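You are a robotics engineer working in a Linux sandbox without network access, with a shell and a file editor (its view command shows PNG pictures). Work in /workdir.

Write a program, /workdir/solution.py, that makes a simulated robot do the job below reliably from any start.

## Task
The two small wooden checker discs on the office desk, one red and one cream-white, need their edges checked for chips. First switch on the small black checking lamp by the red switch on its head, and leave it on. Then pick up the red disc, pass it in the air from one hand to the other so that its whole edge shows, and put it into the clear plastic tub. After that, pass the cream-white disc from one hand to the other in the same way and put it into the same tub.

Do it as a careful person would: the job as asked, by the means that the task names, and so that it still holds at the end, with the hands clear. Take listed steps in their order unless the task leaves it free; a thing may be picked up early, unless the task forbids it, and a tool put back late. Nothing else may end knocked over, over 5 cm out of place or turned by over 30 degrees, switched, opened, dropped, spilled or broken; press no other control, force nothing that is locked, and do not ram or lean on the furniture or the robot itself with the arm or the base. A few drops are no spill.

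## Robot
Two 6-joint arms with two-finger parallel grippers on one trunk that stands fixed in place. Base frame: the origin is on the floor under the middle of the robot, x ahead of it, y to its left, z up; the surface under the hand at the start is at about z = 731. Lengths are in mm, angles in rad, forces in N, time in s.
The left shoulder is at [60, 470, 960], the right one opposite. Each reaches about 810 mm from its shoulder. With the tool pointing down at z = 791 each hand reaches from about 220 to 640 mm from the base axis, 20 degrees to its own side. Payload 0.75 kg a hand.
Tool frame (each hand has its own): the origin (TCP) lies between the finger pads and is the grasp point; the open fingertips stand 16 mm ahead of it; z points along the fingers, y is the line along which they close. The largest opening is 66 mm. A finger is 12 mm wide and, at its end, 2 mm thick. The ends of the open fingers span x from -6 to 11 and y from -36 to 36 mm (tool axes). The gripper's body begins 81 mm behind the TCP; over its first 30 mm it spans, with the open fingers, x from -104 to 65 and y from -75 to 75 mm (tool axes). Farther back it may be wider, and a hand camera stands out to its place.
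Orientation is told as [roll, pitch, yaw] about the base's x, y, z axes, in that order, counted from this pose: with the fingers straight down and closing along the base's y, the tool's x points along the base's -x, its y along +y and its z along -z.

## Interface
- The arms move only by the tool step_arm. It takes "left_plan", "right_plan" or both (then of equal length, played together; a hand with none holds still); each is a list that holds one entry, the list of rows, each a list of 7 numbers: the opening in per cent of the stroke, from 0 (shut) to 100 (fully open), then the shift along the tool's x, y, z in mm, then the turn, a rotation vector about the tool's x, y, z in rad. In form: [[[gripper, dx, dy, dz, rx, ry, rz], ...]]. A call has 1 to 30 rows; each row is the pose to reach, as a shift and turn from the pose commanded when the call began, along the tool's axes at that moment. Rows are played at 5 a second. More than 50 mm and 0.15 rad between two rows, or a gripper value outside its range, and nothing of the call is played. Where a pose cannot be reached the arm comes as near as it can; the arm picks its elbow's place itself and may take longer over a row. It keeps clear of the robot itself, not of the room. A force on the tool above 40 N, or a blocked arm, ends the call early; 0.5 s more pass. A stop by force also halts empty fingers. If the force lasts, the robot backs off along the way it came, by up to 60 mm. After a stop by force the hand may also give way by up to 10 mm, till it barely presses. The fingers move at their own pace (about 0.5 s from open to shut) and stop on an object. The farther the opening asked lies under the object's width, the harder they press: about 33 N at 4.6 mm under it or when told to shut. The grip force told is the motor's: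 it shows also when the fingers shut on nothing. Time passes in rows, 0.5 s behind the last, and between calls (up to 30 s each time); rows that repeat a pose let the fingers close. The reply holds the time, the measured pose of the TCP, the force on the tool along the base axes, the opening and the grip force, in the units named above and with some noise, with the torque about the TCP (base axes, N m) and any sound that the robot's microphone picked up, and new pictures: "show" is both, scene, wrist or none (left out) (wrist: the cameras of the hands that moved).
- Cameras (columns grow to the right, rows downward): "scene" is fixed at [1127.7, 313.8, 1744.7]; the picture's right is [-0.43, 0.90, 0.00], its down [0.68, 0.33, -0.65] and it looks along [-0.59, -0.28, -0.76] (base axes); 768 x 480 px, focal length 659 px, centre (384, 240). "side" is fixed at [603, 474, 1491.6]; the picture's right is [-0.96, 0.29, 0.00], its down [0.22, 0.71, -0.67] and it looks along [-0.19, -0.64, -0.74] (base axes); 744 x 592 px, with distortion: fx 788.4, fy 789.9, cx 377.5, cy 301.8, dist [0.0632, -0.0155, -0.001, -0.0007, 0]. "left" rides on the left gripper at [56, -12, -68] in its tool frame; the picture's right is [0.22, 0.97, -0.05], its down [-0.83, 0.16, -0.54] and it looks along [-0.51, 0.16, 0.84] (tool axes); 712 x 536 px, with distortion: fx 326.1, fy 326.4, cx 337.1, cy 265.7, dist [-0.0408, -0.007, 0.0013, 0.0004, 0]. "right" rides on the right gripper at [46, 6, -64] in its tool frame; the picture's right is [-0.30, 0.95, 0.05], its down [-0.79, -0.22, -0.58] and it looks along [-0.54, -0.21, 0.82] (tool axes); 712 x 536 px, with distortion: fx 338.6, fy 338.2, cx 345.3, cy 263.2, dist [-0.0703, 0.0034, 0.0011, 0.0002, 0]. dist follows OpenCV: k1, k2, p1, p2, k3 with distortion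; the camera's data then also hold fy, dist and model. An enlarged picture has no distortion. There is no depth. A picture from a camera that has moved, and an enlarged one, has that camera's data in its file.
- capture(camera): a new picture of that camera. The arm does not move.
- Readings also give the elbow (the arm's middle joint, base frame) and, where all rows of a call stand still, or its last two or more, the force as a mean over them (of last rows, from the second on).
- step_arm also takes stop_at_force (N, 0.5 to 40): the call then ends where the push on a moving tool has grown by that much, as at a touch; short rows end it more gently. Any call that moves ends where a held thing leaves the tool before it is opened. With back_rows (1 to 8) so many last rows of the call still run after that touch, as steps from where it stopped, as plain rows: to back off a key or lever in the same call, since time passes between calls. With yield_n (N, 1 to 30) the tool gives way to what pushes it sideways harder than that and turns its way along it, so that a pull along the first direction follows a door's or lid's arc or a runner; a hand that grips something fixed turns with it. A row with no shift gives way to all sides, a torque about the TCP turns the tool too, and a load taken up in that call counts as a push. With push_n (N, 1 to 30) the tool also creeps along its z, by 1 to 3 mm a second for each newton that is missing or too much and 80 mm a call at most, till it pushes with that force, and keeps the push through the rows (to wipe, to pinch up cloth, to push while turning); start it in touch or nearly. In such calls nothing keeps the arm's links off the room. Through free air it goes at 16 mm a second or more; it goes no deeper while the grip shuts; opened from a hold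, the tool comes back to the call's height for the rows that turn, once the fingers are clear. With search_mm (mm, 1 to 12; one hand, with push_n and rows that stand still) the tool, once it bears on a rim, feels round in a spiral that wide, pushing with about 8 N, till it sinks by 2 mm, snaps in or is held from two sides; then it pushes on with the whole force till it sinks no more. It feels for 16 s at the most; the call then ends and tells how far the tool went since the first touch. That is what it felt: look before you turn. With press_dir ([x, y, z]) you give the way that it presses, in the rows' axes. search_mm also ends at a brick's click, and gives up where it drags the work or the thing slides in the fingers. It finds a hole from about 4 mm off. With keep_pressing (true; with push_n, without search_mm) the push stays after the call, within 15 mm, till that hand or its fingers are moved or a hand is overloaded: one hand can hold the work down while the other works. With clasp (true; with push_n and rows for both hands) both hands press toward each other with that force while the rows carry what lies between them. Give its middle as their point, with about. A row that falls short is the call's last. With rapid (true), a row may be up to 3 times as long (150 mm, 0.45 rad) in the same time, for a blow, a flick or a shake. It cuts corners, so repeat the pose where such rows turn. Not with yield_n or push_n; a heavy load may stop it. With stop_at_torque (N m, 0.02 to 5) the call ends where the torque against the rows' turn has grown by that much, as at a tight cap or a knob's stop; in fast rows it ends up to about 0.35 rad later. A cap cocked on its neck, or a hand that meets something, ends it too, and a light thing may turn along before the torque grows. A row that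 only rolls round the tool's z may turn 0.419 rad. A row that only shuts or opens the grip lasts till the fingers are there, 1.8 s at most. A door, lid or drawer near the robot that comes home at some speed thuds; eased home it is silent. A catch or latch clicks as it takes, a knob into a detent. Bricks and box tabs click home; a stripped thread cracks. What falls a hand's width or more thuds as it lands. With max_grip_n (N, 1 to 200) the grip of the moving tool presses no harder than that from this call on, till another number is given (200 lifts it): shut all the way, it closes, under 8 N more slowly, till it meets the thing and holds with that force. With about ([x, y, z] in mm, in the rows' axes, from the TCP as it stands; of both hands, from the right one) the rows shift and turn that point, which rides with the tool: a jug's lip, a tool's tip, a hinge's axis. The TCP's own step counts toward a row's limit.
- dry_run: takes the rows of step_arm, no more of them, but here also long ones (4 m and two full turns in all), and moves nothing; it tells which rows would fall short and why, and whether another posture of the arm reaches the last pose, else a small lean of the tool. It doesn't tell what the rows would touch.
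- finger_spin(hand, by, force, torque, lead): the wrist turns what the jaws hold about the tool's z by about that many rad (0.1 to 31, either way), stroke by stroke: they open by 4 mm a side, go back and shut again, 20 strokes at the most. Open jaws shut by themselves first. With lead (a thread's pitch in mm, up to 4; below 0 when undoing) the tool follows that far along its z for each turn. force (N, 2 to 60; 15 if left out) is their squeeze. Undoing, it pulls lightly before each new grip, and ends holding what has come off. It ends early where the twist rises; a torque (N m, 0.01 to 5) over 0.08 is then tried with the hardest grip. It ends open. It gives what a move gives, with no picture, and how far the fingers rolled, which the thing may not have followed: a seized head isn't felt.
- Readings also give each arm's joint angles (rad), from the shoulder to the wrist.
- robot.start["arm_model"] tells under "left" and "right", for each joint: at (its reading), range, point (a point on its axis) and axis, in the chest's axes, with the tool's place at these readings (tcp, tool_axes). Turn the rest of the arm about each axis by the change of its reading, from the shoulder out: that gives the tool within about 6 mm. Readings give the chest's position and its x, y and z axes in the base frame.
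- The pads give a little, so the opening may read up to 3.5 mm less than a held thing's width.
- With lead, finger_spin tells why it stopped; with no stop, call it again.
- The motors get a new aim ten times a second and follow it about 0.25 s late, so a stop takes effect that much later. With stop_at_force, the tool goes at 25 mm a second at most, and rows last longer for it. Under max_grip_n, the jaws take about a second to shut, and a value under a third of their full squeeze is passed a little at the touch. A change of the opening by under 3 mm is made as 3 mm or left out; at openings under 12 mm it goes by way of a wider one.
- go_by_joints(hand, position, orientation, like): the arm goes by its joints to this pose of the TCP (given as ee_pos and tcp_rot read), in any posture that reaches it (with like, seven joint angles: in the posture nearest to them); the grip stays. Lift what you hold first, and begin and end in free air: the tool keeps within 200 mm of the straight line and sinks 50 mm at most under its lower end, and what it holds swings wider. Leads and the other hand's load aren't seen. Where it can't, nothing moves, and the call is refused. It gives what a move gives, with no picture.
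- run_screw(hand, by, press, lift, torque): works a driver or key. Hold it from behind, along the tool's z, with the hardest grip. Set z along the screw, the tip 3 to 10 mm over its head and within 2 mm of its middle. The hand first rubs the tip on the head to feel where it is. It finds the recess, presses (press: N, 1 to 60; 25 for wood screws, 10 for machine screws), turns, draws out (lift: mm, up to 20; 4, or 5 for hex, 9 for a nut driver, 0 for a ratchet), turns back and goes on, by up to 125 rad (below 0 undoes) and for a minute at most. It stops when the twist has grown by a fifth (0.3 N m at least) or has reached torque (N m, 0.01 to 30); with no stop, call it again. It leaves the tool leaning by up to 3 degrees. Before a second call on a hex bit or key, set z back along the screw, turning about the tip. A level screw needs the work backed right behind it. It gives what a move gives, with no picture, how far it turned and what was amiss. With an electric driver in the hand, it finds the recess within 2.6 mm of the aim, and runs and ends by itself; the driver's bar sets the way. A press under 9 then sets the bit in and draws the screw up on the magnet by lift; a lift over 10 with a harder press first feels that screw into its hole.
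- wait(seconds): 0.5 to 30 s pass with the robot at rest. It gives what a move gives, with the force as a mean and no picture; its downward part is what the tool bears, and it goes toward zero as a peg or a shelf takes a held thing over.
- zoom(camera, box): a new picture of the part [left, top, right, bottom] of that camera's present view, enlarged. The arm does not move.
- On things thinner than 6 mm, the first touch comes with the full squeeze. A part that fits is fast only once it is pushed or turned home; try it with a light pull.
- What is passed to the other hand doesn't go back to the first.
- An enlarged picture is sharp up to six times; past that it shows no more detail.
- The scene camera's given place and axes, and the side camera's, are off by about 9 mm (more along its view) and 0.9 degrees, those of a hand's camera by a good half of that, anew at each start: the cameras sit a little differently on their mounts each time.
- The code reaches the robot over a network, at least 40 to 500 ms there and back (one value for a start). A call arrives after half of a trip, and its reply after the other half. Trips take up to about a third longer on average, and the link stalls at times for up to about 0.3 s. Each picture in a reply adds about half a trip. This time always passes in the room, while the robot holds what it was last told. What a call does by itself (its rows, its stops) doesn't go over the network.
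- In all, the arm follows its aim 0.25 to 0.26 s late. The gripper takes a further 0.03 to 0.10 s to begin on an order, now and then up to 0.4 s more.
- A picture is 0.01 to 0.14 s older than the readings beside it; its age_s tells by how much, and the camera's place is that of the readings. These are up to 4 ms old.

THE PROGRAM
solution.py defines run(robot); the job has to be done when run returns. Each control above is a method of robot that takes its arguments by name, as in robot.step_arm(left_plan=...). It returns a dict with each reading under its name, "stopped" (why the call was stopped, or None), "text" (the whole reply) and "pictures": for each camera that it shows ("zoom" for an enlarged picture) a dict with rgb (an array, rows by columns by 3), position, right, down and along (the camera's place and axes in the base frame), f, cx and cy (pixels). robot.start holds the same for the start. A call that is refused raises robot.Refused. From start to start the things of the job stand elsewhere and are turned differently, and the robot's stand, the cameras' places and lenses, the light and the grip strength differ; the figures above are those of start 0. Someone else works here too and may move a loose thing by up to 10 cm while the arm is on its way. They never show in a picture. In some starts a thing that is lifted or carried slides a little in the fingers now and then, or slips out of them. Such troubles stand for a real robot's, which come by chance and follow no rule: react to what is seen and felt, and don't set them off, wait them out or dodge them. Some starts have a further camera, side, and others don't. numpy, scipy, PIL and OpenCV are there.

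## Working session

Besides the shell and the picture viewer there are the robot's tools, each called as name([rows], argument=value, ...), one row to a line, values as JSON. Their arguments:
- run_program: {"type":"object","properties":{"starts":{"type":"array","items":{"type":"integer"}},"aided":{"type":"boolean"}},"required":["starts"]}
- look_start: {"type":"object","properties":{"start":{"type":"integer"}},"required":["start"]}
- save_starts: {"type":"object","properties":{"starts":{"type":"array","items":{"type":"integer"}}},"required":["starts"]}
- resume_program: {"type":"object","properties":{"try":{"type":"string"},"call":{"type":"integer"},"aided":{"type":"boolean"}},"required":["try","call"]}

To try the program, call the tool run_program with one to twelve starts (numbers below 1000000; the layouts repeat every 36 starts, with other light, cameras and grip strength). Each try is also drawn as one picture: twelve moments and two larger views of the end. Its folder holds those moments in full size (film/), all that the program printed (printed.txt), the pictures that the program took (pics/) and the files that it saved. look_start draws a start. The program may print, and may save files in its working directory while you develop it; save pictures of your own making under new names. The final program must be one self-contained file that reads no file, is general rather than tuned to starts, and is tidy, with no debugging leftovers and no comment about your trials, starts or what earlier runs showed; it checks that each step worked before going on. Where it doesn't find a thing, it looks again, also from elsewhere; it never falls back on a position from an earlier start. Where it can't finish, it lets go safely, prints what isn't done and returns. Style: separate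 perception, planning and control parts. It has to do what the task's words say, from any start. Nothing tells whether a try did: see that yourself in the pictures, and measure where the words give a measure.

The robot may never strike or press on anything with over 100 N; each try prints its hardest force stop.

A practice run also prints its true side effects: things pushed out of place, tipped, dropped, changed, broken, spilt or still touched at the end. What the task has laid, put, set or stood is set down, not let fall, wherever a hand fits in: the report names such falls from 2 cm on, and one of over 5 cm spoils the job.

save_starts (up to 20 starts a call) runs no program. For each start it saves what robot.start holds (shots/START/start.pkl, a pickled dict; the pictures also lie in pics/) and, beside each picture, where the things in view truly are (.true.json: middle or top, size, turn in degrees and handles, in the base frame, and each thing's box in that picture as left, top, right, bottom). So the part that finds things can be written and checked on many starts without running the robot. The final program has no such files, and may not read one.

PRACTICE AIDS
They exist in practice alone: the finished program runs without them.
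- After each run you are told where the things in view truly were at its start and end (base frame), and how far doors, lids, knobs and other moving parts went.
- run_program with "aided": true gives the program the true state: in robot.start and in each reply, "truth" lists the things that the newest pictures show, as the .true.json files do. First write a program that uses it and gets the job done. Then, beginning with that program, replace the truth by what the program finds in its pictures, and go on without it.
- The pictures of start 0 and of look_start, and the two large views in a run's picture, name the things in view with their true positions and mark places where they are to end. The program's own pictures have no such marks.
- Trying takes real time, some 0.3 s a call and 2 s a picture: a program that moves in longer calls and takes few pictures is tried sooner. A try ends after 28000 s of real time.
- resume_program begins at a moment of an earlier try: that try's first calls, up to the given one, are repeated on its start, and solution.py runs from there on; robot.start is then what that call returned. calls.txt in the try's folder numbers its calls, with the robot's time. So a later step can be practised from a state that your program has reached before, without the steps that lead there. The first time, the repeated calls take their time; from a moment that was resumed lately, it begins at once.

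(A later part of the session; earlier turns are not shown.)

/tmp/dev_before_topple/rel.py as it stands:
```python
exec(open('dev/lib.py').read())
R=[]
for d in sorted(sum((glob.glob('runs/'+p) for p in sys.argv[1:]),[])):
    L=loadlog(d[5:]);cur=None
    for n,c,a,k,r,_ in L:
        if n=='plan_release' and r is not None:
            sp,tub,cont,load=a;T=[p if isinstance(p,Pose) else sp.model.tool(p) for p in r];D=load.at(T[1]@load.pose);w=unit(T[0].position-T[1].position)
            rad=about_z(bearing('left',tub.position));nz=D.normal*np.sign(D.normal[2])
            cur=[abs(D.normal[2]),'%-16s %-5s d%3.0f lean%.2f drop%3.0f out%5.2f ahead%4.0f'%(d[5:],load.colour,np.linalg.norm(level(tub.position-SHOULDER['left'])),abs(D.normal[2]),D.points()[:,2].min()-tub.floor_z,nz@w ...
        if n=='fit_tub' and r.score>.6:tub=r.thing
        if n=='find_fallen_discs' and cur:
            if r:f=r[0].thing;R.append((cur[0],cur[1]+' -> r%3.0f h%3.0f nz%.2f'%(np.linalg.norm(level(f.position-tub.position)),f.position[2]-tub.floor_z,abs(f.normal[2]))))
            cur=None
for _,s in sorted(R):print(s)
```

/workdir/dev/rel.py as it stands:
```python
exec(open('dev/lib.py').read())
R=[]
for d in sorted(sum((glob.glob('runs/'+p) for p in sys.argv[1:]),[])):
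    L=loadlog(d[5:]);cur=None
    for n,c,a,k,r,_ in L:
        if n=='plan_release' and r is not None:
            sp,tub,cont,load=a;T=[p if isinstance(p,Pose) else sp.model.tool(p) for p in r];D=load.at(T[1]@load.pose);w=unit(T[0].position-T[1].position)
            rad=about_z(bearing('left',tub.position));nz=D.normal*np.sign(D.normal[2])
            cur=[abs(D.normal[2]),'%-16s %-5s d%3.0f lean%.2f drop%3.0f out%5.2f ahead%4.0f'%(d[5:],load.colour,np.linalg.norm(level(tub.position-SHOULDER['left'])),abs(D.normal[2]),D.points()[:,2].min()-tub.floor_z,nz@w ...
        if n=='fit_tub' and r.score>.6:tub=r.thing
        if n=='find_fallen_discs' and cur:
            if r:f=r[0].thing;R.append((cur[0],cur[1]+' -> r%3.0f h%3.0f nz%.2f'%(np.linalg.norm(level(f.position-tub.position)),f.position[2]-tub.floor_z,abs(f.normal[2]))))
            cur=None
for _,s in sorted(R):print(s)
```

```bash
cd /workdir && cat dev/p5_job.py
```

```text
# ======================================================================================
# The job: looking
# ======================================================================================

FINDERS = {"lamp": find_lamps, **{colour: partial(find_lying_discs, colour) for colour in COLOURS}, "tub": find_tubs}


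def nearer_hand(point):
    return min(HANDS, key=lambda hand: np.linalg.norm(point - SHOULDER[hand]))


def need(plan, what):
    if plan is None:
        raise StepFailed(f"found no way to {what}")
    return plan


class Scout:
    """Takes the cameras where they are needed, and keeps the station's knowledge of the things up to date."""

    SURE_SCORE = {"lamp": 0.9, "red": 1.6, "white": 1.6, "tub": 1.48}
    SURVEY = (Viewpoint(260, 0, 290, -0.9), Viewpoint(120, 90, 320, -0.4), Viewpoint(170, 0, 250),
              Viewpoint(120, -90, 320, 0.4), Viewpoint(300, 0, 250, 0.9))
    WIDE = (Viewpoint(200, 70, 340), Viewpoint(200, -70, 340))
    CARRYING = (Viewpoint(70, 40, 260, aim=0.15), Viewpoint(70, -40, 260, aim=0.15))
    STEEP = (Viewpoint(30, 50, 260, aim=0.45), Viewpoint(30, -50, 260, aim=0.45))
    OVERHEAD = (Viewpoint(0, 30, 240, 2.3, 0.85), Viewpoint(0, -30, 240, 2.3, 0.85))

    def __init__(self, station):
        self.station, self.arms, self.things = station, station.arms, station.things

    def survey(self):
        """Calibrate both arms over the desk, and find all the things."""
        overviews = self.station.overviews(fresh=False)
        guesses = {name: [sighting.thing for sighting in self._sightings(name, overviews, 60)[:2]] for name in FINDERS}
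        if guesses["lamp"]:
            self.things["lamp"] = guesses["lamp"][0]
        ahead = np.array([480.0, 0.0, self.station.desk_z])
        discs = [disc.position for disc in guesses["red"][:1]]
        discs += [disc.position for disc in guesses["white"]
                  if discs and np.linalg.norm(disc.position - discs[0]) < 400][:1]
        views = self._calibrate([np.mean([*discs, ahead], axis=0), ahead + [30, -130, 0], ahead + [0, 130, 0]])
        for name in FINDERS:
            if name == "tub" or not self._recognise(name, views):
                self.search(name, [thing.position for thing in guesses[name]])

    def search(self, name, hints, known=None):
        """Find a thing; a disc that is known from before may also lie tilted or on top of something."""
        for hand, place in self._places_to_look(name, hints):
            views = self._look(hand, place, self.CARRYING if self.arms[hand].load else self.WIDE)
            if self._recognise(name, views, known):
                return
        raise StepFailed(f"cannot find the {name}" + " disc" * (name in COLOURS))

    def inspect_lamp(self, hand, standoff):
        """Find the lever anew from two places in front of it; tells how much of the lamp's light they show."""
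        arm, space, views = self.arms[hand], self.station.space(hand), []
        tips = arm.model.tool(standoff).place(FINGERTIP + [(0, 0, -70), (0, 45, -20), (0, -45, -20)]) + 15 * UP
        farther = max((space.with_tip_at(standoff, tip) for tip in tips),
                      key=lambda joints: (allowed(joints), min(space.clearance(joints), 20)))
        known = self.things["lamp"]
        for goal in (farther, standoff):
            self.station.travel(hand, goal)
            views.append(arm.view())
            lamp, matched = fit_lamp(views, known)
            if matched < 0.5:
                self.search("lamp", [known.position])
                if goal is standoff or np.linalg.norm(self.things["lamp"].position - known.position) > 12:
                    raise StepFailed("the lamp's switch was not where it was expected")
        self.things["lamp"] = lamp
        return sum(map(glow, views))

    def recheck_disc(self, hand, colour):
        """Find a disc anew from where the hand stands, or else wherever it is; tells how far off it was."""
        known = self.things[colour]
        found = [disc for disc, _ in find_discs_like(self.arms[hand].view(), known)
                 if np.linalg.norm(disc.position - known.position) < 130]
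        if found:
            self.things[colour] = found[0]
        else:
            self.search(colour, [known.position], known)
        return np.linalg.norm(self.things[colour].position - known.position)

    def recheck_tub(self, hand):
        """Find the tub and the held disc anew from over the tub; tells how far they have moved against each other."""
        arm, tub = self.arms[hand], self.things["tub"]
        load, view = arm.load, arm.view()
        self._fit_load(arm, [view])
        slide = arm.tool.axes @ (arm.load.position - load.position)
        view.occluders = [*view.occluders, Convex(arm.held.points())]
        found, matched = fit_tub([view], tub, 0.002, 0.2)
        if matched > 0.6:
            self.things["tub"] = found
        else:
            self.search("tub", [tub.position])
        return self.things["tub"].position - tub.position - slide

    def recheck_load(self, hand):
        """Measure, with both hands' cameras, how the disc sits in this hand."""
        self._fit_load(self.arms[hand], [arm.view() for arm in self.arms.values()])

    def look_into_tub(self, hand, disc):
        """The disc as it lies in the tub; None if it is not there."""
        for viewpoints in (self.STEEP, self.OVERHEAD):
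            tub = self.things["tub"]
            views = self._look(hand, tub.position, viewpoints)
            found, matched = fit_tub(views, tub, 0.002) if views else (tub, 1.0)
            if matched < 0.6:
                self.search("tub", [tub.position])
                continue
            self.things["tub"] = found
            lying = find_disc_in_tub(views, found, disc)
            if lying:
                return next((s.thing for s in find_fallen_discs(views, lying, self.station.desk_z, 20)), lying)
        return None

    def _calibrate(self, middles):
        """Calibrate over the first of these places where that works; gives the views that it took there."""
        for middle in middles:
            views = [view for hand in HANDS[::-1] for view in self._look(hand, middle, self.SURVEY)]
            if {view.hand for view in views} == set(HANDS):
                if min(self.station.calibration.survey(views, middle).values()) >= 60:
                    return views
        raise StepFailed("cannot calibrate the arms")

    def _look(self, hand, place, viewpoints):
        self.station.park(OTHER[hand])
        return [view for viewpoint in viewpoints for view in self.station.look(hand, place, viewpoint)]

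    def _places_to_look(self, name, hints):
        """Hands and places: first the hints, then what the fixed cameras now suggest, then all over the desk."""
        yield from ((nearer_hand(place), place) for place in hints)
        for hand in HANDS:
            if not self.arms[hand].load:
                self.station.park(hand)
        suggested = [sighting.thing.position for sighting in self._sightings(name, self.station.overviews(), 60)[:3]]
        yield from ((nearer_hand(place), place) for place in suggested)
        yield from ((OTHER[nearer_hand(place)], place) for place in hints)
        all_over = corners((400, 650), (0, -300, 300, 620), [self.station.desk_z])
        yield from ((nearer_hand(place), place) for place in all_over)

    def _sightings(self, name, views, spacing):
        return agreed([s for view in views for s in FINDERS[name](view, self.station.desk_z)], spacing)

    def _recognise(self, name, views, known=None):
        """Take note of the thing if several hand views agree on it; tells whether they do."""
        found = [s for s in self._sightings(name, views, 14)[:1] if s.score >= self.SURE_SCORE[name]]
        if found:
            fit = {"lamp": fit_lamp, "tub": fit_tub}.get(name, fit_resting_disc)
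            found = [fit(views, found[0].thing)]
        elif known:
            found = [s for s in find_fallen_discs(views, known, self.station.desk_z, 300) if self._rests(s.thing)]
        if found:
            self.things[name] = found[0].thing
        return bool(found)

    def _rests(self, disc):
        """Whether the desk or the lamp would bear a disc that lay like this; the lamp's red lever is no disc."""
        lamp, points = self.things["lamp"], disc.points()
        on_lamp = abs(lamp.distance(points).min()) < 7 and lamp.lever.distance(disc.position) > 15
        return on_lamp or -6 < points[:, 2].min() - self.station.desk_z < 13

    def _fit_load(self, holder, views):
        fingers = [body for arm in self.arms.values() for body in finger_bodies(arm.tool, arm.gap)]
        load, score = fit_held_disc(views, holder.tool, holder.load, fingers)
        if score > 0.65:
            holder.load = load


# ======================================================================================
# The job: doing
# ======================================================================================

class Job:
    """The task's steps; each one is checked, and taken up again from where it went wrong."""

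    ATTEMPTS = 6

    def __init__(self, robot):
        self.station = Station(robot)
        self.scout = Scout(self.station)
        self.arms, self.things = self.station.arms, self.station.things
        self.unlit_glow = None
        self.hand_for, self.passed, self.in_tub = {}, set(), {}

    def run(self):
        steps = [("finding the things", self.prepare), ("switching on the lamp", self.switch_on_lamp)]
        steps += [(f"passing the {colour} disc over and into the tub", partial(self.move_disc, colour))
                  for colour in COLOURS]
        while steps and self.attempt(*steps[0]):
            steps.pop(0)
        undone = [name for name, _ in steps]
        for hand in HANDS:
            name = f"getting the {hand} hand clear"
            if not self.attempt(name, partial(self.clear_away, hand)):
                undone.append(name)
        print("Not done: " + "; ".join(undone) if undone else "The lamp is on and both discs are in the tub.")

    def attempt(self, name, step):
        """Try a step until it works; tells whether it did."""
        for _ in range(self.ATTEMPTS):
            try:
                step()
                return True
            except (StepFailed, ValueError, cv2.error) as trouble:
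                print(f"While {name}: {trouble}")
                self.recover()
        return False

    def recover(self):
        """Draw the hands back from what they worked at, an empty one first, and open the empty ones."""
        for arm in sorted(self.arms.values(), key=lambda arm: arm.load is not None):
            with suppress(StepFailed):
                self.station.back_off(arm.hand)
                arm.set_opening(0 if arm.load else FULL_GAP)

    def prepare(self):
        for arm in self.arms.values():
            with suppress(Refused):
                arm.take_command()
        self.scout.survey()

    def switch_on_lamp(self):
        """Flip the lever up with shut fingers; the lamp must then shine or, after a second go, the lever stay up."""
        station = self.station
        spaces = [station.space(hand, 0.0, "lamp", alone=True) for hand in HANDS]
        hand, axes, (standoff, _, _) = need(plan_flip(spaces, self.things["lamp"]), "reach the lamp's switch")
        arm = self.arms[hand]
        station.park(OTHER[hand])
        light = self.scout.inspect_lamp(hand, standoff)
        repeated = self.unlit_glow is not None
        if not repeated:
            self.unlit_glow = light
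        tools = flip_tools(self.things["lamp"], axes)
        standoff, under = need(chain(arm.model, tools[:2], arm.joints), "get under the lamp's switch")
        arm.set_opening(0)
        station.glide(hand, under)
        arm.settle(under, 1.5)
        arm.pry_up(tools[2].place(FINGERTIP)[2] + 4 * repeated)
        station.glide(hand, under)
        station.glide(hand, standoff)
        arm.set_opening(FULL_GAP)
        shines = self.scout.inspect_lamp(hand, standoff) > 2 * self.unlit_glow + 200
        if not (shines or (repeated and self.things["lamp"].lever_angle > 0)):
            raise StepFailed("the lamp does not seem to be on")

    def move_disc(self, colour):
        """Do what is left of picking this disc up, passing it over and putting it into the tub.

        Once passed, it stays with the second hand, even if that has to pick it up again.
        """
        if colour not in self.things and not self.arms[self.hand_for[colour]].load:
            self.trace(colour)
        if colour in self.things:
            if colour not in self.passed:
                self.hand_for[colour] = OTHER[nearer_hand(self.things["tub"].position)]
            self.pick_up(colour, self.hand_for[colour])
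        if colour not in self.passed:
            self.pass_over(colour, self.hand_for[colour])
        if colour not in self.in_tub:
            self.put_in_tub(self.hand_for[colour])
            self.trace(colour)
        if colour not in self.in_tub:
            raise StepFailed(f"the {colour} disc has not ended in the tub")

    def trace(self, colour):
        """Find out where a disc has ended that has left the fingers."""
        hand = self.hand_for[colour]
        disc = self.arms[hand].last_held
        near_tub = np.linalg.norm(level(disc.position - self.things["tub"].position)) < 120
        lying = near_tub and self.scout.look_into_tub(hand, disc)
        if lying:
            self.things[colour] = lying
        else:
            self.scout.search(colour, [level(disc.position) + self.station.desk_z * UP], disc)
        if colour in self.passed and self.things["tub"].contains(self.things[colour].position):
            self.in_tub[colour] = self.things.pop(colour)

    def pick_up(self, colour, hand):
        """Take the disc by its edge; where it is out of this hand's reach, the other one first shoves it nearer."""
        for _ in range(5):
            if self.reach_round(colour, hand, plan_grasp):
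                self.arms[hand].grip(self.things[colour])
                del self.things[colour]
                self.station.draw_back(hand, 15, 45)
                return
            self.shove(colour, OTHER[hand], self.station.free_spot(hand))
        raise StepFailed(f"the {colour} disc stays out of the {hand} hand's reach")

    def shove(self, colour, hand, toward):
        """Shove the disc toward a point; one that seems out of this hand's reach too is looked for anew."""
        arm = self.arms[hand]
        postures = self.reach_round(colour, hand, partial(plan_shove, toward=toward))
        if postures is None:
            self.scout.search(colour, [])
            raise StepFailed(f"found no way to reach the {colour} disc")
        disc, start = self.things[colour], arm.tool.position
        self.station.follow(hand, postures[2:-1])
        self.things[colour] = disc.at(disc.pose.shifted(level(arm.tool.position - start)))
        self.station.glide(hand, postures[-1])
        self.scout.recheck_disc(hand, colour)

    def reach_round(self, colour, hand, planner):
        """Put the open fingers round the disc as it lies now; gives the planner's postures, if it has any."""
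        station, arm, confirmed = self.station, self.arms[hand], False
        for _ in range(6):
            disc = self.things[colour]
            postures = planner(station.space(hand, grasp_gap(disc), colour, alone=True), disc, arm.joints)
            if postures is None:
                return None
            if not confirmed or arm.miss(postures[0]) > 8:
                station.park(OTHER[hand])
                arm.opening = grasp_gap(disc)
                station.travel(hand, postures[0])
            if confirmed:
                station.descend(hand, postures[1])
                return postures
            confirmed = self.scout.recheck_disc(hand, colour) < 7
        raise StepFailed(f"cannot get over the {colour} disc")

    def pass_over(self, colour, giver):
        """Let the other hand pinch the disc's faces, which leaves free the part of its edge that was held."""
        station, taker = self.station, OTHER[giver]
        giving, taking = self.arms[giver], self.arms[taker]
        plan = need(plan_handover(station.space(giver, alone=True), station.space(taker, PINCH_GAP, alone=True),
                                  giving.load, station.calibration.bare_desk() + 85 * UP), "bring the hands together")
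        station.park(taker)
        station.travel(giver, plan.giving, 60)
        taking.opening = PINCH_GAP
        station.travel(taker, plan.taking)
        for standoff in (28, 0):
            self.scout.recheck_load(giver)
            tools = pinch_tools(giving.tool, giving.load, plan.side, [standoff])
            goal = need(chain(taking.model, tools, taking.joints), "take the disc over")[0]
            station.glide(taker, goal)
            taking.settle(goal, 1.3 + standoff / 10)
        giving.update()
        taking.grip(giving.held)
        self.hand_for[colour] = taker
        self.passed.add(colour)
        giving.let_go(grasp_gap(giving.load))
        station.draw_back(giver, 70)
        self.scout.recheck_load(taker)

    def put_in_tub(self, hand):
        """Lower the held disc into the tub, wherever that stands by then, let it go and lay it flat."""
        station, arm = self.station, self.arms[hand]
        station.park(OTHER[hand])
        over, inside = self.get_over_tub(hand)
        try:
            station.follow(hand, [inside])
            arm.let_go(release_gap(arm.load))
            aside = plan_lay_flat(station.space(hand, at="tub", alone=True), self.things["tub"], inside, over)
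            if aside is not None:
                station.follow(hand, [aside])
        finally:
            station.follow(hand, [over])

    def get_over_tub(self, hand):
        """Carry the disc to where the camera confirms the tub beneath it; gives the postures over and in it."""
        station, arm = self.station, self.arms[hand]
        for _ in range(5):
            tub, space = self.things["tub"], station.space(hand, release_gap(arm.load), "tub", alone=True)
            postures = need(plan_release(space, tub, self.in_tub.values(), arm.load), "reach into the tub")
            station.travel(hand, plan_peek(space, postures[0], tub.position + tub.height * UP), tub.height + 35)
            shift = self.scout.recheck_tub(hand)
            if np.linalg.norm(shift) < 6:
                over, inside = (space.shifted(joints, shift) for joints in postures)
                station.travel(hand, over, 0.0)
                return over, inside
        raise StepFailed("cannot get over the tub")

    def clear_away(self, hand):
        """Lay down on the bare desk what the hand still holds, and park it."""
        station, arm = self.station, self.arms[hand]
        if arm.load:
            with suppress(StepFailed):
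                station.park(OTHER[hand])
            place = station.free_spot(hand)
            over, down = need(plan_set_down(station.space(hand), arm.load, place), "lay the disc down")
            station.travel(hand, over)
            station.glide(hand, down)
            arm.let_go(release_gap(arm.load))
            station.glide(hand, over)
        station.park(hand)


def run(robot):
    Job(robot).run()
```

run_program(starts=[3621,7222,10823,14424,18025,21626,25227,28829,32432,36034])

```text
start 3621: the program ran to its end; ended at 328 s after 134 calls; force stops 0; side effects: none; picture: runs/028_start3621/film.png
truly, at the start (base frame, mm): bill lamp switch middle [452.0, 381.0, 878.0], turned to -25.0 degrees (shut -25.0, open 25.0); checker middle [344.0, 36.0, 737.0], turned -159.0 degrees; clear deli tub middle [297.0, 588.0, 767.0], turned 95.0 degrees; checker middle [522.0, 280.0, 737.0], turned 70.0 degrees; desk phone nine key middle [453.0, 656.0, 776.0], slid to -0.0 (shut 0.0, open 2.0); desk phone zero key middle [434.0, 677.0, 770.0], slid to -0.0 (shut 0.0, open 2.0); desk phone middle [479.0, 710.0, 775.0], turned -93.0 degrees
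truly, at the end (base frame, mm): bill lamp switch middle [452.0, 381.0, 890.0], turned to 25.0 degrees (shut -25.0, open 25.0); checker middle [326.0, 603.0, 752.0], turned -152.0 degrees; clear deli tub middle [303.0, 591.0, 767.0], turned 96.0 degrees; checker middle [285.0, 610.0, 753.0], turned 114.0 degrees; desk phone nine key middle [453.0, 656.0, 776.0], slid to -0.0 (shut 0.0, open 2.0); desk phone zero key middle [434.0, 677.0, 770.0], slid to -0.0 (shut 0.0, open 2.0)
truly, parts that move: bill lamp switch turns from -25 (shut) to 25 (open) degrees: -25 at the start, -25 to 25 on the way, 25 at the end; desk phone nine key slides from 0 (shut) to 2 (open) mm: -0 at the start, -0 to -0 on the way, -0 at the end; desk phone zero key slides from 0 (shut) to 2 (open) mm: -0 at the start, -0 to -0 on the way, -0 at the end; top office desk drawer slides from 0 (shut) to 525 (open) mm: 0 at the start, 0 to 0 on the way, 0 at the end; top right spares cabinet drawer slides from 0 (shut) to 125 (open) mm: 0 at the start, 0 to 0 on the way, 0 at the end; top left spares cabinet drawer slides from 0 (shut) to 125 (open) mm: 0 at the start, 0 to 0 on the way, 0 at the end; top second spares cabinet drawer slides from 0 (shut) to 125 (open) mm: 0 at the start, 0 to 0 on the way, 0 at the end; second left spares cabinet drawer slides from 0 (shut) to 125 (open) mm: 0 at the start, 0 to 0 on the way, 0 at the end
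The lamp is on and both discs are in the tub.
calls 134 clock 327.8

start 7222: the program ran to its end; ended at 270 s after 116 calls; force stops 0; side effects: none; picture: runs/028_start7222/film.png
truly, at the start (base frame, mm): bill lamp switch middle [574.0, -13.0, 880.0], turned to -25.0 degrees (shut -25.0, open 25.0); checker middle [482.0, -172.0, 738.0], turned -35.0 degrees; clear deli tub middle [550.0, 199.0, 767.0], turned -56.0 degrees; checker middle [391.0, -31.0, 738.0], turned 130.0 degrees; top office desk drawer middle [407.0, -284.0, 603.0], slid to 0.0 (shut 0.0, open 525.0)
truly, at the end (base frame, mm): bill lamp switch middle [574.0, -13.0, 892.0], turned to 25.0 degrees (shut -25.0, open 25.0); checker middle [560.0, 201.0, 742.0], turned -44.0 degrees; clear deli tub middle [550.0, 199.0, 767.0], turned -56.0 degrees; checker middle [544.0, 188.0, 749.0], turned 120.0 degrees; spare knob middle [638.0, -503.0, 976.0], turned -135.0 degrees; top right spares cabinet drawer middle [616.0, -587.0, 982.0], slid to 0.0 (shut 0.0, open 125.0); rubber foot middle [600.0, -574.0, 899.0], turned 81.0 degrees; second right spares cabinet drawer middle [616.0, -587.0, 909.0], slid to 0.0 (shut 0.0, open 125.0); top third spares cabinet drawer middle [678.0, -512.0, 982.0], slid to 0.0 (shut 0.0, open 125.0); second third spares cabinet drawer middle [678.0, -512.0, 909.0], slid to 0.0 (shut 0.0, open 125.0); rubber foot middle [634.0, -601.0, 899.0], turned -161.0 degrees
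truly, parts that move: bill lamp switch turns from -25 (shut) to 25 (open) degrees: -25 at the start, -25 to 25 on the way, 25 at the end; top office desk drawer slides from 0 (shut) to 525 (open) mm: 0 at the start, 0 to 0 on the way, 0 at the end; top second spares cabinet drawer slides from 0 (shut) to 125 (open) mm: 0 at the start, 0 to 0 on the way, 0 at the end; top left spares cabinet drawer slides from 0 (shut) to 125 (open) mm: 0 at the start, 0 to 0 on the way, 0 at the end; second second spares cabinet drawer slides from 0 (shut) to 125 (open) mm: 0 at the start, 0 to 0 on the way, 0 at the end; second left spares cabinet drawer slides from 0 (shut) to 125 (open) mm: 0 at the start, 0 to 0 on the way, 0 at the end; top third spares cabinet drawer slides from 0 (shut) to 125 (open) mm: 0 at the start, 0 to 0 on the way, 0 at the end; second third spares cabinet drawer slides from 0 (shut) to 125 (open) mm: 0 at the start, 0 to 0 on the way, 0 at the end
The lamp is on and both discs are in the tub.
calls 116 clock 269.7

start 10823: the program ran to its end; ended at 292 s after 127 calls; force stops 0; side effects: none; picture: runs/028_start10823/film.png
truly, at the start (base frame, mm): bill lamp switch middle [582.0, -82.0, 879.0], turned to -25.0 degrees (shut -25.0, open 25.0); checker middle [330.0, -308.0, 737.0], turned 53.0 degrees; clear deli tub middle [568.0, 119.0, 767.0], turned 129.0 degrees; checker middle [468.0, -135.0, 737.0], turned -159.0 degrees; spare knob middle [610.0, -552.0, 975.0], turned -144.0 degrees; top second spares cabinet drawer middle [702.0, -521.0, 980.0], slid to 0.0 (shut 0.0, open 125.0); top third spares cabinet drawer middle [632.0, -589.0, 980.0], slid to 0.0 (shut 0.0, open 125.0); spare knob middle [634.0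, -591.0, 975.0], turned -103.0 degrees; hose fitting middle [755.0, -415.0, 904.0], turned -93.0 degrees; star nozzle middle [673.0, -492.0, 825.0], turned -82.0 degrees; second second spares cabinet drawer middle [702.0, -521.0, 907.0], slid to 0.0 (shut 0.0, open 125.0); hose fitting middle [745.0, -460.0, 904.0], turned -96.0 degrees; second third spares cabinet drawer middle [632.0, -589.0, 907.0], slid to 0.0 (shut 0.0, open 125.0); top left spares cabinet drawer middle [771.0, -454.0, 980.0], slid to 0.0 (shut 0.0, open 125.0); rubber foot middle [549.0, -643.0, 898.0], turned -105.0 degrees; top right spares cabinet drawer middle [563.0, -657.0, 980.0], slid to 0.0 (shut 0.0, open 125.0)
truly, at the end (base frame, mm): bill lamp switch middle [582.0, -82.0, 891.0], turned to 25.0 degrees (shut -25.0, open 25.0); checker middle [592.0, 101.0, 751.0], turned -37.0 degrees; clear deli tub middle [575.0, 115.0, 767.0], turned 129.0 degrees; checker middle [572.0, 117.0, 752.0], turned 52.0 degrees; spare knob middle [610.0, -552.0, 975.0], turned -144.0 degrees; top right spares cabinet drawer middle [563.0, -657.0, 980.0], slid to 0.0 (shut 0.0, open 125.0); rubber foot middle [549.0, -643.0, 898.0], turned -105.0 degrees; top third spares cabinet drawer middle [632.0, -589.0, 980.0], slid to 0.0 (shut 0.0, open 125.0); second right spares cabinet drawer middle [563.0, -657.0, 907.0], slid to 0.0 (shut 0.0, open 125.0); second third spares cabinet drawer middle [632.0, -589.0, 907.0], slid to 0.0 (shut 0.0, open 125.0)
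truly, parts that move: bill lamp switch turns from -25 (shut) to 25 (open) degrees: -25 at the start, -25 to 25 on the way, 25 at the end; top second spares cabinet drawer slides from 0 (shut) to 125 (open) mm: 0 at the start, 0 to 0 on the way, 0 at the end; top third spares cabinet drawer slides from 0 (shut) to 125 (open) mm: 0 at the start, 0 to 0 on the way, 0 at the end; second second spares cabinet drawer slides from 0 (shut) to 125 (open) mm: 0 at the start, 0 to 0 on the way, 0 at the end; second third spares cabinet drawer slides from 0 (shut) to 125 (open) mm: 0 at the start, 0 to 0 on the way, 0 at the end; top left spares cabinet drawer slides from 0 (shut) to 125 (open) mm: 0 at the start, 0 to 0 on the way, 0 at the end; top right spares cabinet drawer slides from 0 (shut) to 125 (open) mm: 0 at the start, 0 to 0 on the way, 0 at the end; top office desk drawer slides from 0 (shut) to 525 (open) mm: 0 at the start, 0 to 0 on the way, 0 at the end
The lamp is on and both discs are in the tub.
calls 127 clock 291.6

start 14424: the program ran to its end; ended at 277 s after 115 calls; force stops 0; side effects: none; picture: runs/028_start14424/film.png
truly, at the start (base frame, mm): bill lamp switch middle [531.0, -115.0, 873.0], turned to -25.0 degrees (shut -25.0, open 25.0); checker middle [278.0, -332.0, 732.0], turned 27.0 degrees; clear deli tub middle [717.0, 244.0, 761.0], turned -156.0 degrees; checker middle [475.0, -153.0, 732.0], turned 179.0 degrees; spare knob middle [548.0, -593.0, 969.0], turned -160.0 degrees; hose fitting middle [687.0, -458.0, 898.0], turned -75.0 degrees; top second spares cabinet drawer middle [646.0, -555.0, 975.0], slid to 0.0 (shut 0.0, open 125.0); top left spares cabinet drawer middle [716.0, -488.0,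 975.0], slid to 0.0 (shut 0.0, open 125.0); second second spares cabinet drawer middle [646.0, -555.0, 902.0], slid to 0.0 (shut 0.0, open 125.0); top third spares cabinet drawer middle [576.0, -622.0, 975.0], slid to 0.0 (shut 0.0, open 125.0); hose fitting middle [696.0, -502.0, 898.0], turned -96.0 degrees; star nozzle middle [618.0, -525.0, 819.0], turned -83.0 degrees; second left spares cabinet drawer middle [716.0, -488.0, 902.0], slid to 0.0 (shut 0.0, open 125.0); second third spares cabinet drawer middle [576.0, -622.0, 902.0], slid to 0.0 (shut 0.0, open 125.0); third second spares cabinet drawer middle [646.0, -555.0, 829.0], slid to 0.0 (shut 0.0, open 125.0); third left spares cabinet drawer middle [716.0, -488.0, 829.0], slid to 0.0 (shut 0.0, open 125.0)
truly, at the end (base frame, mm): bill lamp switch middle [531.0, -115.0, 885.0], turned to 25.0 degrees (shut -25.0, open 25.0); checker middle [695.0, 249.0, 748.0], turned 171.0 degrees; clear deli tub middle [718.0, 243.0, 761.0], turned -156.0 degrees; checker middle [735.0, 243.0, 736.0], turned -82.0 degrees; spare knob middle [548.0, -593.0, 969.0], turned -160.0 degrees; top third spares cabinet drawer middle [576.0, -622.0, 975.0], slid to 0.0 (shut 0.0, open 125.0); top right spares cabinet drawer middle [506.0, -689.0, 975.0], slid to 0.0 (shut 0.0, open 125.0); spare knob middle [577.0, -624.0, 969.0], turned -104.0 degrees; second third spares cabinet drawer middle [576.0, -622.0, 902.0], slid to 0.0 (shut 0.0, open 125.0); top second spares cabinet drawer middle [646.0, -555.0, 975.0], slid to 0.0 (shut 0.0, open 125.0); second right spares cabinet drawer middle [506.0, -689.0, 902.0], slid to 0.0 (shut 0.0, open 125.0); second second spares cabinet drawer middle [646.0, -555.0, 902.0],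 slid to 0.0 (shut 0.0, open 125.0); star nozzle middle [618.0, -525.0, 819.0], turned -83.0 degrees; tap washer middle [562.0, -608.0, 813.0], turned 150.0 degrees
truly, parts that move: bill lamp switch turns from -25 (shut) to 25 (open) degrees: -25 at the start, -25 to 25 on the way, 25 at the end; top second spares cabinet drawer slides from 0 (shut) to 125 (open) mm: 0 at the start, 0 to 0 on the way, 0 at the end; top left spares cabinet drawer slides from 0 (shut) to 125 (open) mm: 0 at the start, 0 to 0 on the way, 0 at the end; second second spares cabinet drawer slides from 0 (shut) to 125 (open) mm: 0 at the start, 0 to 0 on the way, 0 at the end; top third spares cabinet drawer slides from 0 (shut) to 125 (open) mm: 0 at the start, 0 to 0 on the way, 0 at the end; second left spares cabinet drawer slides from 0 (shut) to 125 (open) mm: 0 at the start, 0 to 0 on the way, 0 at the end; second third spares cabinet drawer slides from 0 (shut) to 125 (open) mm: 0 at the start, 0 to 0 on the way, 0 at the end; third second spares cabinet drawer slides from 0 (shut) to 125 (open) mm: 0 at the start, 0 to 0 on the way, 0 at the end
The lamp is on and both discs are in the tub.
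calls 115 clock 277.0

start 18025: the program ran to its end; ended at 363 s after 143 calls; force stops 0; side effects: none; picture: runs/028_start18025/film.png
truly, at the start (base frame, mm): bill lamp switch middle [505.0, 385.0, 870.0], turned to -25.0 degrees (shut -25.0, open 25.0); checker middle [392.0, 76.0, 729.0], turned 74.0 degrees; clear deli tub middle [372.0, 694.0, 757.0], turned -66.0 degrees; checker middle [410.0, 317.0, 729.0], turned -127.0 degrees; desk phone zero key middle [549.0, 678.0, 763.0], slid to -0.0 (shut 0.0, open 2.0)
truly, at the end (base frame, mm): bill lamp switch middle [505.0, 385.0, 882.0], turned to 25.0 degrees (shut -25.0, open 25.0); checker middle [379.0, 693.0, 745.0], turned -98.0 degrees; clear deli tub middle [372.0, 694.0, 757.0], turned -66.0 degrees; checker middle [356.0, 686.0, 733.0], turned 98.0 degrees
truly, parts that move: bill lamp switch turns from -25 (shut) to 25 (open) degrees: -25 at the start, -25 to 25 on the way, 25 at the end; desk phone zero key slides from 0 (shut) to 2 (open) mm: -0 at the start, -0 to -0 on the way, -0 at the end; top office desk drawer slides from 0 (shut) to 525 (open) mm: 0 at the start, 0 to 0 on the way, 0 at the end; desk phone nine key slides from 0 (shut) to 2 (open) mm: -0 at the start, -0 to -0 on the way, -0 at the end; third left spares cabinet drawer slides from 0 (shut) to 125 (open) mm: 0 at the start, 0 to 0 on the way, 0 at the end; second left spares cabinet drawer slides from 0 (shut) to 125 (open) mm: 0 at the start, 0 to 0 on the way, 0 at the end; top left spares cabinet drawer slides from 0 (shut) to 125 (open) mm: 0 at the start, 0 to 0 on the way, 0 at the end; bottom left spares cabinet drawer slides from 0 (shut) to 125 (open) mm: 0 at the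 start, 0 to 0 on the way, 0 at the end
The lamp is on and both discs are in the tub.
calls 143 clock 362.5

start 21626: the program ran to its end; ended at 296 s after 120 calls; force stops 0; side effects: none; picture: runs/028_start21626/film.png
truly, at the start (base frame, mm): bill lamp switch middle [534.0, -100.0, 877.0], turned to -25.0 degrees (shut -25.0, open 25.0); checker middle [316.0, -203.0, 735.0], turned 67.0 degrees; clear deli tub middle [706.0, 267.0, 766.0], turned -45.0 degrees; checker middle [336.0, -135.0, 735.0], turned 1.0 degrees
truly, at the end (base frame, mm): bill lamp switch middle [534.0, -100.0, 889.0], turned to 25.0 degrees (shut -25.0, open 25.0); checker middle [681.0, 274.0, 751.0], turned 161.0 degrees; clear deli tub middle [705.0, 267.0, 766.0], turned -45.0 degrees; checker middle [700.0, 243.0, 751.0], turned 178.0 degrees; spare knob middle [587.0, -562.0, 974.0], turned -180.0 degrees; top third spares cabinet drawer middle [596.0, -605.0, 979.0], slid to 0.0 (shut 0.0, open 125.0); top right spares cabinet drawer middle [528.0, -675.0, 979.0], slid to 0.0 (shut 0.0, open 125.0); rubber foot middle [514.0, -661.0, 897.0], turned 77.0 degrees; second third spares cabinet drawer middle [596.0, -605.0, 906.0], slid to 0.0 (shut 0.0, open 125.0); second right spares cabinet drawer middle [528.0, -675.0, 906.0], slid to 0.0 (shut 0.0, open 125.0); top second spares cabinet drawer middle [664.0, -536.0, 979.0], slid to 0.0 (shut 0.0, open 125.0); tap washer middle [582.0, -591.0, 818.0], turned 152.0 degrees; second second spares cabinet drawer middle [664.0, -536.0, 906.0], slid to 0.0 (shut 0.0, open 125.0); hose fitting middle [693.0, -446.0, 903.0], turned -68.0 degrees; top office desk drawer middle [345.0, -356.0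, 600.0], slid to 0.0 (shut 0.0, open 525.0)
truly, parts that move: bill lamp switch turns from -25 (shut) to 25 (open) degrees: -25 at the start, -25 to 25 on the way, 25 at the end; top office desk drawer slides from 0 (shut) to 525 (open) mm: 0 at the start, 0 to 0 on the way, 0 at the end; top second spares cabinet drawer slides from 0 (shut) to 125 (open) mm: 0 at the start, 0 to 0 on the way, 0 at the end; top left spares cabinet drawer slides from 0 (shut) to 125 (open) mm: 0 at the start, 0 to 0 on the way, 0 at the end; second second spares cabinet drawer slides from 0 (shut) to 125 (open) mm: 0 at the start, 0 to 0 on the way, 0 at the end; second left spares cabinet drawer slides from 0 (shut) to 125 (open) mm: 0 at the start, 0 to 0 on the way, 0 at the end; top third spares cabinet drawer slides from 0 (shut) to 125 (open) mm: 0 at the start, 0 to 0 on the way, 0 at the end; second third spares cabinet drawer slides from 0 (shut) to 125 (open) mm: 0 at the start, 0 to 0 on the way, 0 at the end
The lamp is on and both discs are in the tub.
calls 120 clock 295.8

start 25227: the program ran to its end; ended at 315 s after 116 calls; force stops 0; side effects: none; picture: runs/028_start25227/film.png
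truly, at the start (base frame, mm): bill lamp switch middle [577.0, -72.0, 872.0], turned to -25.0 degrees (shut -25.0, open 25.0); checker middle [332.0, -303.0, 730.0], turned 99.0 degrees; clear deli tub middle [708.0, 290.0, 758.0], turned 11.0 degrees; checker middle [556.0, -136.0, 730.0], turned -37.0 degrees; spare knob middle [616.0, -549.0, 968.0], turned -157.0 degrees
truly, at the end (base frame, mm): bill lamp switch middle [577.0, -72.0, 883.0], turned to 25.0 degrees (shut -25.0, open 25.0); checker middle [702.0, 279.0, 734.0], turned 155.0 degrees; clear deli tub middle [709.0, 291.0, 758.0], turned 11.0 degrees; checker middle [731.0, 291.0, 746.0], turned -163.0 degrees; spare knob middle [616.0, -549.0, 968.0], turned -157.0 degrees; top right spares cabinet drawer middle [579.0, -647.0, 973.0], slid to 0.0 (shut 0.0, open 125.0); rubber foot middle [564.0, -633.0, 891.0], turned -103.0 degrees; top third spares cabinet drawer middle [646.0, -577.0, 973.0], slid to 0.0 (shut 0.0, open 125.0); second right spares cabinet drawer middle [579.0, -647.0, 900.0], slid to 0.0 (shut 0.0, open 125.0); second third spares cabinet drawer middle [646.0, -577.0, 900.0], slid to 0.0 (shut 0.0, open 125.0)
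truly, parts that move: bill lamp switch turns from -25 (shut) to 25 (open) degrees: -25 at the start, -25 to 25 on the way, 25 at the end; top office desk drawer slides from 0 (shut) to 525 (open) mm: 0 at the start, 0 to 0 on the way, 0 at the end; top second spares cabinet drawer slides from 0 (shut) to 125 (open) mm: 0 at the start, 0 to 0 on the way, 0 at the end; second second spares cabinet drawer slides from 0 (shut) to 125 (open) mm: 0 at the start, 0 to 0 on the way, 0 at the end; top left spares cabinet drawer slides from 0 (shut) to 125 (open) mm: 0 at the start, 0 to 0 on the way, 0 at the end; top third spares cabinet drawer slides from 0 (shut) to 125 (open) mm: 0 at the start, 0 to 0 on the way, 0 at the end; second left spares cabinet drawer slides from 0 (shut) to 125 (open) mm: 0 at the start, 0 to 0 on the way, 0 at the end; second third spares cabinet drawer slides from 0 (shut) to 125 (open) mm: 0 at the start, 0 to 0 on the way, 0 at the end
The lamp is on and both discs are in the tub.
calls 116 clock 314.4

start 28829: the program ran to its end; ended at 346 s after 138 calls; force stops 3, the hardest at 40 N; side effects: none; picture: runs/028_start28829/film.png
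truly, at the start (base frame, mm): bill lamp switch middle [562.0, -137.0, 877.0], turned to -25.0 degrees (shut -25.0, open 25.0); checker middle [398.0, -177.0, 736.0], turned -176.0 degrees; clear deli tub middle [609.0, 78.0, 765.0], turned 61.0 degrees; checker middle [492.0, -48.0, 736.0], turned -60.0 degrees; top right spares cabinet drawer middle [514.0, -710.0, 979.0], slid to 0.0 (shut 0.0, open 125.0); second right spares cabinet drawer middle [514.0, -710.0, 906.0], slid to 0.0 (shut 0.0, open 125.0); third right spares cabinet drawer middle [514.0, -710.0, 833.0], slid to 0.0 (shut 0.0, open 125.0); fire extinguisher middle [243.0, -970.0, 1311.0], turned -139.0 degrees; top third spares cabinet drawer middle [586.0, -646.0, 979.0], slid to 0.0 (shut 0.0, open 125.0); second third spares cabinet drawer middle [586.0, -646.0, 906.0], slid to 0.0 (shut 0.0, open 125.0); bottom right spares cabinet drawer middle [514.0, -710.0, 760.0], slid to 0.0 (shut 0.0, open 125.0); third third spares cabinet drawer middle [586.0, -646.0, 833.0], slid to 0.0 (shut 0.0, open 125.0); top second spares cabinet drawer middle [659.0, -582.0, 979.0], slid to 0.0 (shut 0.0, open 125.0); bottom third spares cabinet drawer middle [586.0, -646.0, 760.0], slid to 0.0 (shut 0.0, open 125.0); second second spares cabinet drawer middle [659.0, -582.0, 906.0], slid to 0.0 (shut 0.0, open 125.0); third second spares cabinet drawer middle [659.0, -582.0, 833.0], slid to 0.0 (shut 0.0, open 125.0)
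truly, at the end (base frame, mm): bill lamp switch middle [562.0, -137.0, 889.0], turned to 25.0 degrees (shut -25.0, open 25.0); checker middle [587.0, 90.0, 750.0], turned -30.0 degrees; clear deli tub middle [609.0, 78.0, 765.0], turned 61.0 degrees; checker middle [636.0, 58.0, 750.0], turned -126.0 degrees; spare knob middle [560.0, -615.0, 974.0], turned -162.0 degrees; top third spares cabinet drawer middle [586.0, -646.0, 979.0], slid to 0.0 (shut 0.0, open 125.0); top right spares cabinet drawer middle [514.0, -710.0, 979.0], slid to 0.0 (shut 0.0, open 125.0); second third spares cabinet drawer middle [586.0, -646.0, 906.0], slid to 0.0 (shut 0.0, open 125.0); second right spares cabinet drawer middle [514.0, -710.0, 906.0], slid to 0.0 (shut 0.0, open 125.0); top second spares cabinet drawer middle [659.0, -582.0, 979.0], slid to 0.0 (shut 0.0, open 125.0)
truly, parts that move: bill lamp switch turns from -25 (shut) to 25 (open) degrees: -25 at the start, -25 to 25 on the way, 25 at the end; top right spares cabinet drawer slides from 0 (shut) to 125 (open) mm: 0 at the start, 0 to 0 on the way, 0 at the end; second right spares cabinet drawer slides from 0 (shut) to 125 (open) mm: 0 at the start, 0 to 0 on the way, 0 at the end; third right spares cabinet drawer slides from 0 (shut) to 125 (open) mm: 0 at the start, 0 to 0 on the way, 0 at the end; top third spares cabinet drawer slides from 0 (shut) to 125 (open) mm: 0 at the start, 0 to 0 on the way, 0 at the end; second third spares cabinet drawer slides from 0 (shut) to 125 (open) mm: 0 at the start, 0 to 0 on the way, 0 at the end; bottom right spares cabinet drawer slides from 0 (shut) to 125 (open) mm: 0 at the start, 0 to 0 on the way, 0 at the end; third third spares cabinet drawer slides from 0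 (shut) to 125 (open) mm: 0 at the start, 0 to 0 on the way, 0 at the end
While passing the red disc over and into the tub: the right arm did not get where it was sent
The lamp is on and both discs are in the tub.
calls 138 clock 346.0

start 32432: the program ran to its end; ended at 296 s after 125 calls; force stops 0; side effects: none; picture: runs/028_start32432/film.png
truly, at the start (base frame, mm): bill lamp switch middle [585.0, -110.0, 876.0], turned to -25.0 degrees (shut -25.0, open 25.0); checker middle [312.0, -197.0, 735.0], turned 134.0 degrees; clear deli tub middle [684.0, 176.0, 765.0], turned 134.0 degrees; checker middle [434.0, -66.0, 735.0], turned 155.0 degrees
truly, at the end (base frame, mm): bill lamp switch middle [585.0, -110.0, 888.0], turned to 25.0 degrees (shut -25.0, open 25.0); checker middle [702.0, 156.0, 750.0], turned -60.0 degrees; clear deli tub middle [684.0, 176.0, 765.0], turned 134.0 degrees; checker middle [661.0, 188.0, 750.0], turned -29.0 degrees; spare knob middle [610.0, -578.0, 973.0], turned 170.0 degrees; top right spares cabinet drawer middle [542.0, -684.0, 978.0], slid to 0.0 (shut 0.0, open 125.0); rubber foot middle [528.0, -669.0, 896.0], turned -107.0 degrees; top third spares cabinet drawer middle [614.0, -619.0, 978.0], slid to 0.0 (shut 0.0, open 125.0); spare knob middle [616.0, -621.0, 973.0], turned -105.0 degrees; second right spares cabinet drawer middle [542.0, -684.0, 905.0], slid to 0.0 (shut 0.0, open 125.0); second third spares cabinet drawer middle [614.0, -619.0, 905.0], slid to 0.0 (shut 0.0, open 125.0)
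truly, parts that move: bill lamp switch turns from -25 (shut) to 25 (open) degrees: -25 at the start, -25 to 25 on the way, 25 at the end; top office desk drawer slides from 0 (shut) to 525 (open) mm: 0 at the start, 0 to 0 on the way, 0 at the end; top left spares cabinet drawer slides from 0 (shut) to 125 (open) mm: 0 at the start, 0 to 0 on the way, 0 at the end; top second spares cabinet drawer slides from 0 (shut) to 125 (open) mm: 0 at the start, 0 to 0 on the way, 0 at the end; second left spares cabinet drawer slides from 0 (shut) to 125 (open) mm: 0 at the start, 0 to 0 on the way, 0 at the end; top right spares cabinet drawer slides from 0 (shut) to 125 (open) mm: 0 at the start, 0 to 0 on the way, 0 at the end; top third spares cabinet drawer slides from 0 (shut) to 125 (open) mm: 0 at the start, 0 to 0 on the way, 0 at the end; second right spares cabinet drawer slides from 0 (shut) to 125 (open) mm: 0 at the start, 0 to 0 on the way, 0 at the end
The lamp is on and both discs are in the tub.
calls 125 clock 296.2

start 36034: the program ran to its end; ended at 363 s after 126 calls; force stops 1, the hardest at 40 N; side effects: none; picture: runs/028_start36034/film.png
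truly, at the start (base frame, mm): bill lamp switch middle [635.0, -21.0, 875.0], turned to -25.0 degrees (shut -25.0, open 25.0); checker middle [416.0, -309.0, 733.0], turned 38.0 degrees; clear deli tub middle [670.0, 226.0, 763.0], turned -110.0 degrees; checker middle [379.0, -102.0, 733.0], turned -50.0 degrees
truly, at the end (base frame, mm): bill lamp switch middle [635.0, -21.0, 886.0], turned to 25.0 degrees (shut -25.0, open 25.0); checker middle [683.0, 236.0, 737.0], turned 22.0 degrees; clear deli tub middle [670.0, 225.0, 763.0], turned -110.0 degrees; checker middle [672.0, 214.0, 743.0], turned -159.0 degrees; spare knob middle [697.0, -485.0, 971.0], turned -174.0 degrees
truly, parts that move: bill lamp switch turns from -25 (shut) to 25 (open) degrees: -25 at the start, -25 to 25 on the way, 25 at the end; top office desk drawer slides from 0 (shut) to 525 (open) mm: 0 at the start, 0 to 0 on the way, 0 at the end; top third spares cabinet drawer slides from 0 (shut) to 125 (open) mm: 0 at the start, 0 to 0 on the way, 0 at the end; top second spares cabinet drawer slides from 0 (shut) to 125 (open) mm: 0 at the start, 0 to 0 on the way, 0 at the end; second third spares cabinet drawer slides from 0 (shut) to 125 (open) mm: 0 at the start, 0 to 0 on the way, 0 at the end; second second spares cabinet drawer slides from 0 (shut) to 125 (open) mm: 0 at the start, 0 to 0 on the way, 0 at the end; top right spares cabinet drawer slides from 0 (shut) to 125 (open) mm: 0 at the start, 0 to 0 on the way, 0 at the end; second right spares cabinet drawer slides from 0 (shut) to 125 (open) mm: 0 at the start, 0 to 0 on the way, 0 at the end
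The lamp is on and both discs are in the tub.
calls 126 clock 362.4
```

```bash
cd /workdir && python3 dev/rel.py '028*'; echo; python3 dev/rel.py '026*'; python3 dev/scan.py '028*'
```

```text
028_start21626   red   d680 lean0.00 drop 18 out 0.00 ahead   0 -> r  1 h 15 nz0.00
028_start25227   white d671 lean0.00 drop 14 out-0.00 ahead   0 -> r 23 h 17 nz0.23
028_start36034   red   d658 lean0.01 drop  9 out 0.01 ahead  -0 -> r 17 h  4 nz0.96
028_start14424   white d694 lean0.01 drop 20 out 0.01 ahead   0 -> r 21 h  3 nz0.92
028_start10823   red   d618 lean0.02 drop  8 out 0.03 ahead   0 -> r 26 h 15 nz0.01
028_start7222    red   d559 lean0.02 drop  7 out-0.03 ahead   0 -> r 11 h  5 nz0.98
028_start3621    white d267 lean0.02 drop  8 out 0.17 ahead  -7 -> r 26 h 17 nz0.00
028_start3621    red   d267 lean0.02 drop  7 out 0.14 ahead   0 -> r 24 h 19 nz0.01
028_start7222    white d559 lean0.07 drop  8 out 0.03 ahead  14 -> r 12 h 11 nz0.98
028_start36034   white d658 lean0.08 drop  9 out 0.10 ahead   8 -> r 13 h  8 nz0.95
028_start10823   white d619 lean0.13 drop  9 out 0.48 ahead  -3 -> r  3 h 16 nz0.03
028_start18025   red   d383 lean0.13 drop  7 out 0.48 ahead  -0 -> r  7 h 14 nz0.01
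028_start28829   white d672 lean0.50 drop 12 out 0.56 ahead  25 -> r 37 h 11 nz0.98

026_start612015  red   d696 lean0.07 drop 21 out 0.09 ahead   9 -> r 18 h 14 nz0.01
026_start14403   white d639 lean0.28 drop  9 out-0.02 ahead  21 -> r 26 h 16 nz0.06
026_start842058  white d367 lean0.30 drop  8 out-0.03 ahead  10 -> r 23 h 13 nz0.01
026_start250214  white d416 lean0.32 drop  7 out-0.05 ahead  12 -> r 17 h 17 nz0.02
026_start953047  white d400 lean0.33 drop  7 out-0.17 ahead  20 -> r 28 h 16 nz0.12
026_start953047  red   d400 lean0.35 drop  7 out-0.16 ahead  25 -> r 29 h 15 nz0.01
026_start842058  red   d366 lean0.36 drop  7 out-0.19 ahead  25 -> r 28 h 13 nz0.01
026_start250214  red   d416 lean0.40 drop  7 out-0.22 ahead  26 -> r 29 h 17 nz0.01
026_start500024  red   d667 lean0.42 drop 11 out-0.06 ahead  22 -> r 27 h 15 nz0.97
026_start407     red   d643 lean0.43 drop  8 out-0.06 ahead  24 -> r 15 h  4 nz1.00
026_start14403   red   d638 lean0.44 drop  8 out-0.07 ahead  25 -> r 32 h 16 nz0.91
026_start407     white d643 lean0.44 drop 11 out-0.06 ahead  24 -> r  9 h 14 nz0.93
026_start8112    red   d655 lean0.47 drop  8 out-0.06 ahead  27 -> r 21 h  5 nz1.00
026_start731033  red   d677 lean0.50 drop 14 out-0.11 ahead  23 -> r 30 h 15 nz0.98
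026_start8112    white d656 lean0.51 drop 12 out-0.06 ahead  28 -> r 20 h 14 nz1.00
026_start90013   red   d680 lean0.54 drop 20 out-0.21 ahead  25 -> r 31 h 16 nz0.96
028_start10823 red@26 low 0.70; lamp@32 moved 9; lamp@34 moved 8; tub@126 moved 7
028_start14424 red@24 low 0.70; lamp@30 moved 9; lamp@32 moved 10; slide@93 3.7; slide@105 5.0
028_start18025 lamp@30 moved 9; lamp@32 moved 7; lamp@43 moved 6; shove; white@91 moved 90; shove; white@99 moved 91
028_start21626 lamp@30 moved 12; lamp@32 moved 11; slide@75 4.4
028_start25227 red@24 low 0.70; lamp@32 moved 10; lamp@34 moved 10; lamp@47 moved 5
028_start28829 lamp@33 moved 9; lamp@35 moved 8; slide@82 4.8
028_start32432 red@24 low 0.70; lamp@31 moved 12; lamp@33 moved 10; search red@49; slide@79 2.8; held@79 low 0.72; slide@115 2.9
028_start36034 lamp@30 moved 10; lamp@32 moved 10; slide@74 6.1; slide@113 3.4
028_start3621 shove; white@84 moved 90; shove; white@91 moved 89; shove; white@99 moved 86; tub@133 moved 7
028_start7222 lamp@32 moved 11; lamp@34 moved 11; lamp@45 moved 5
```

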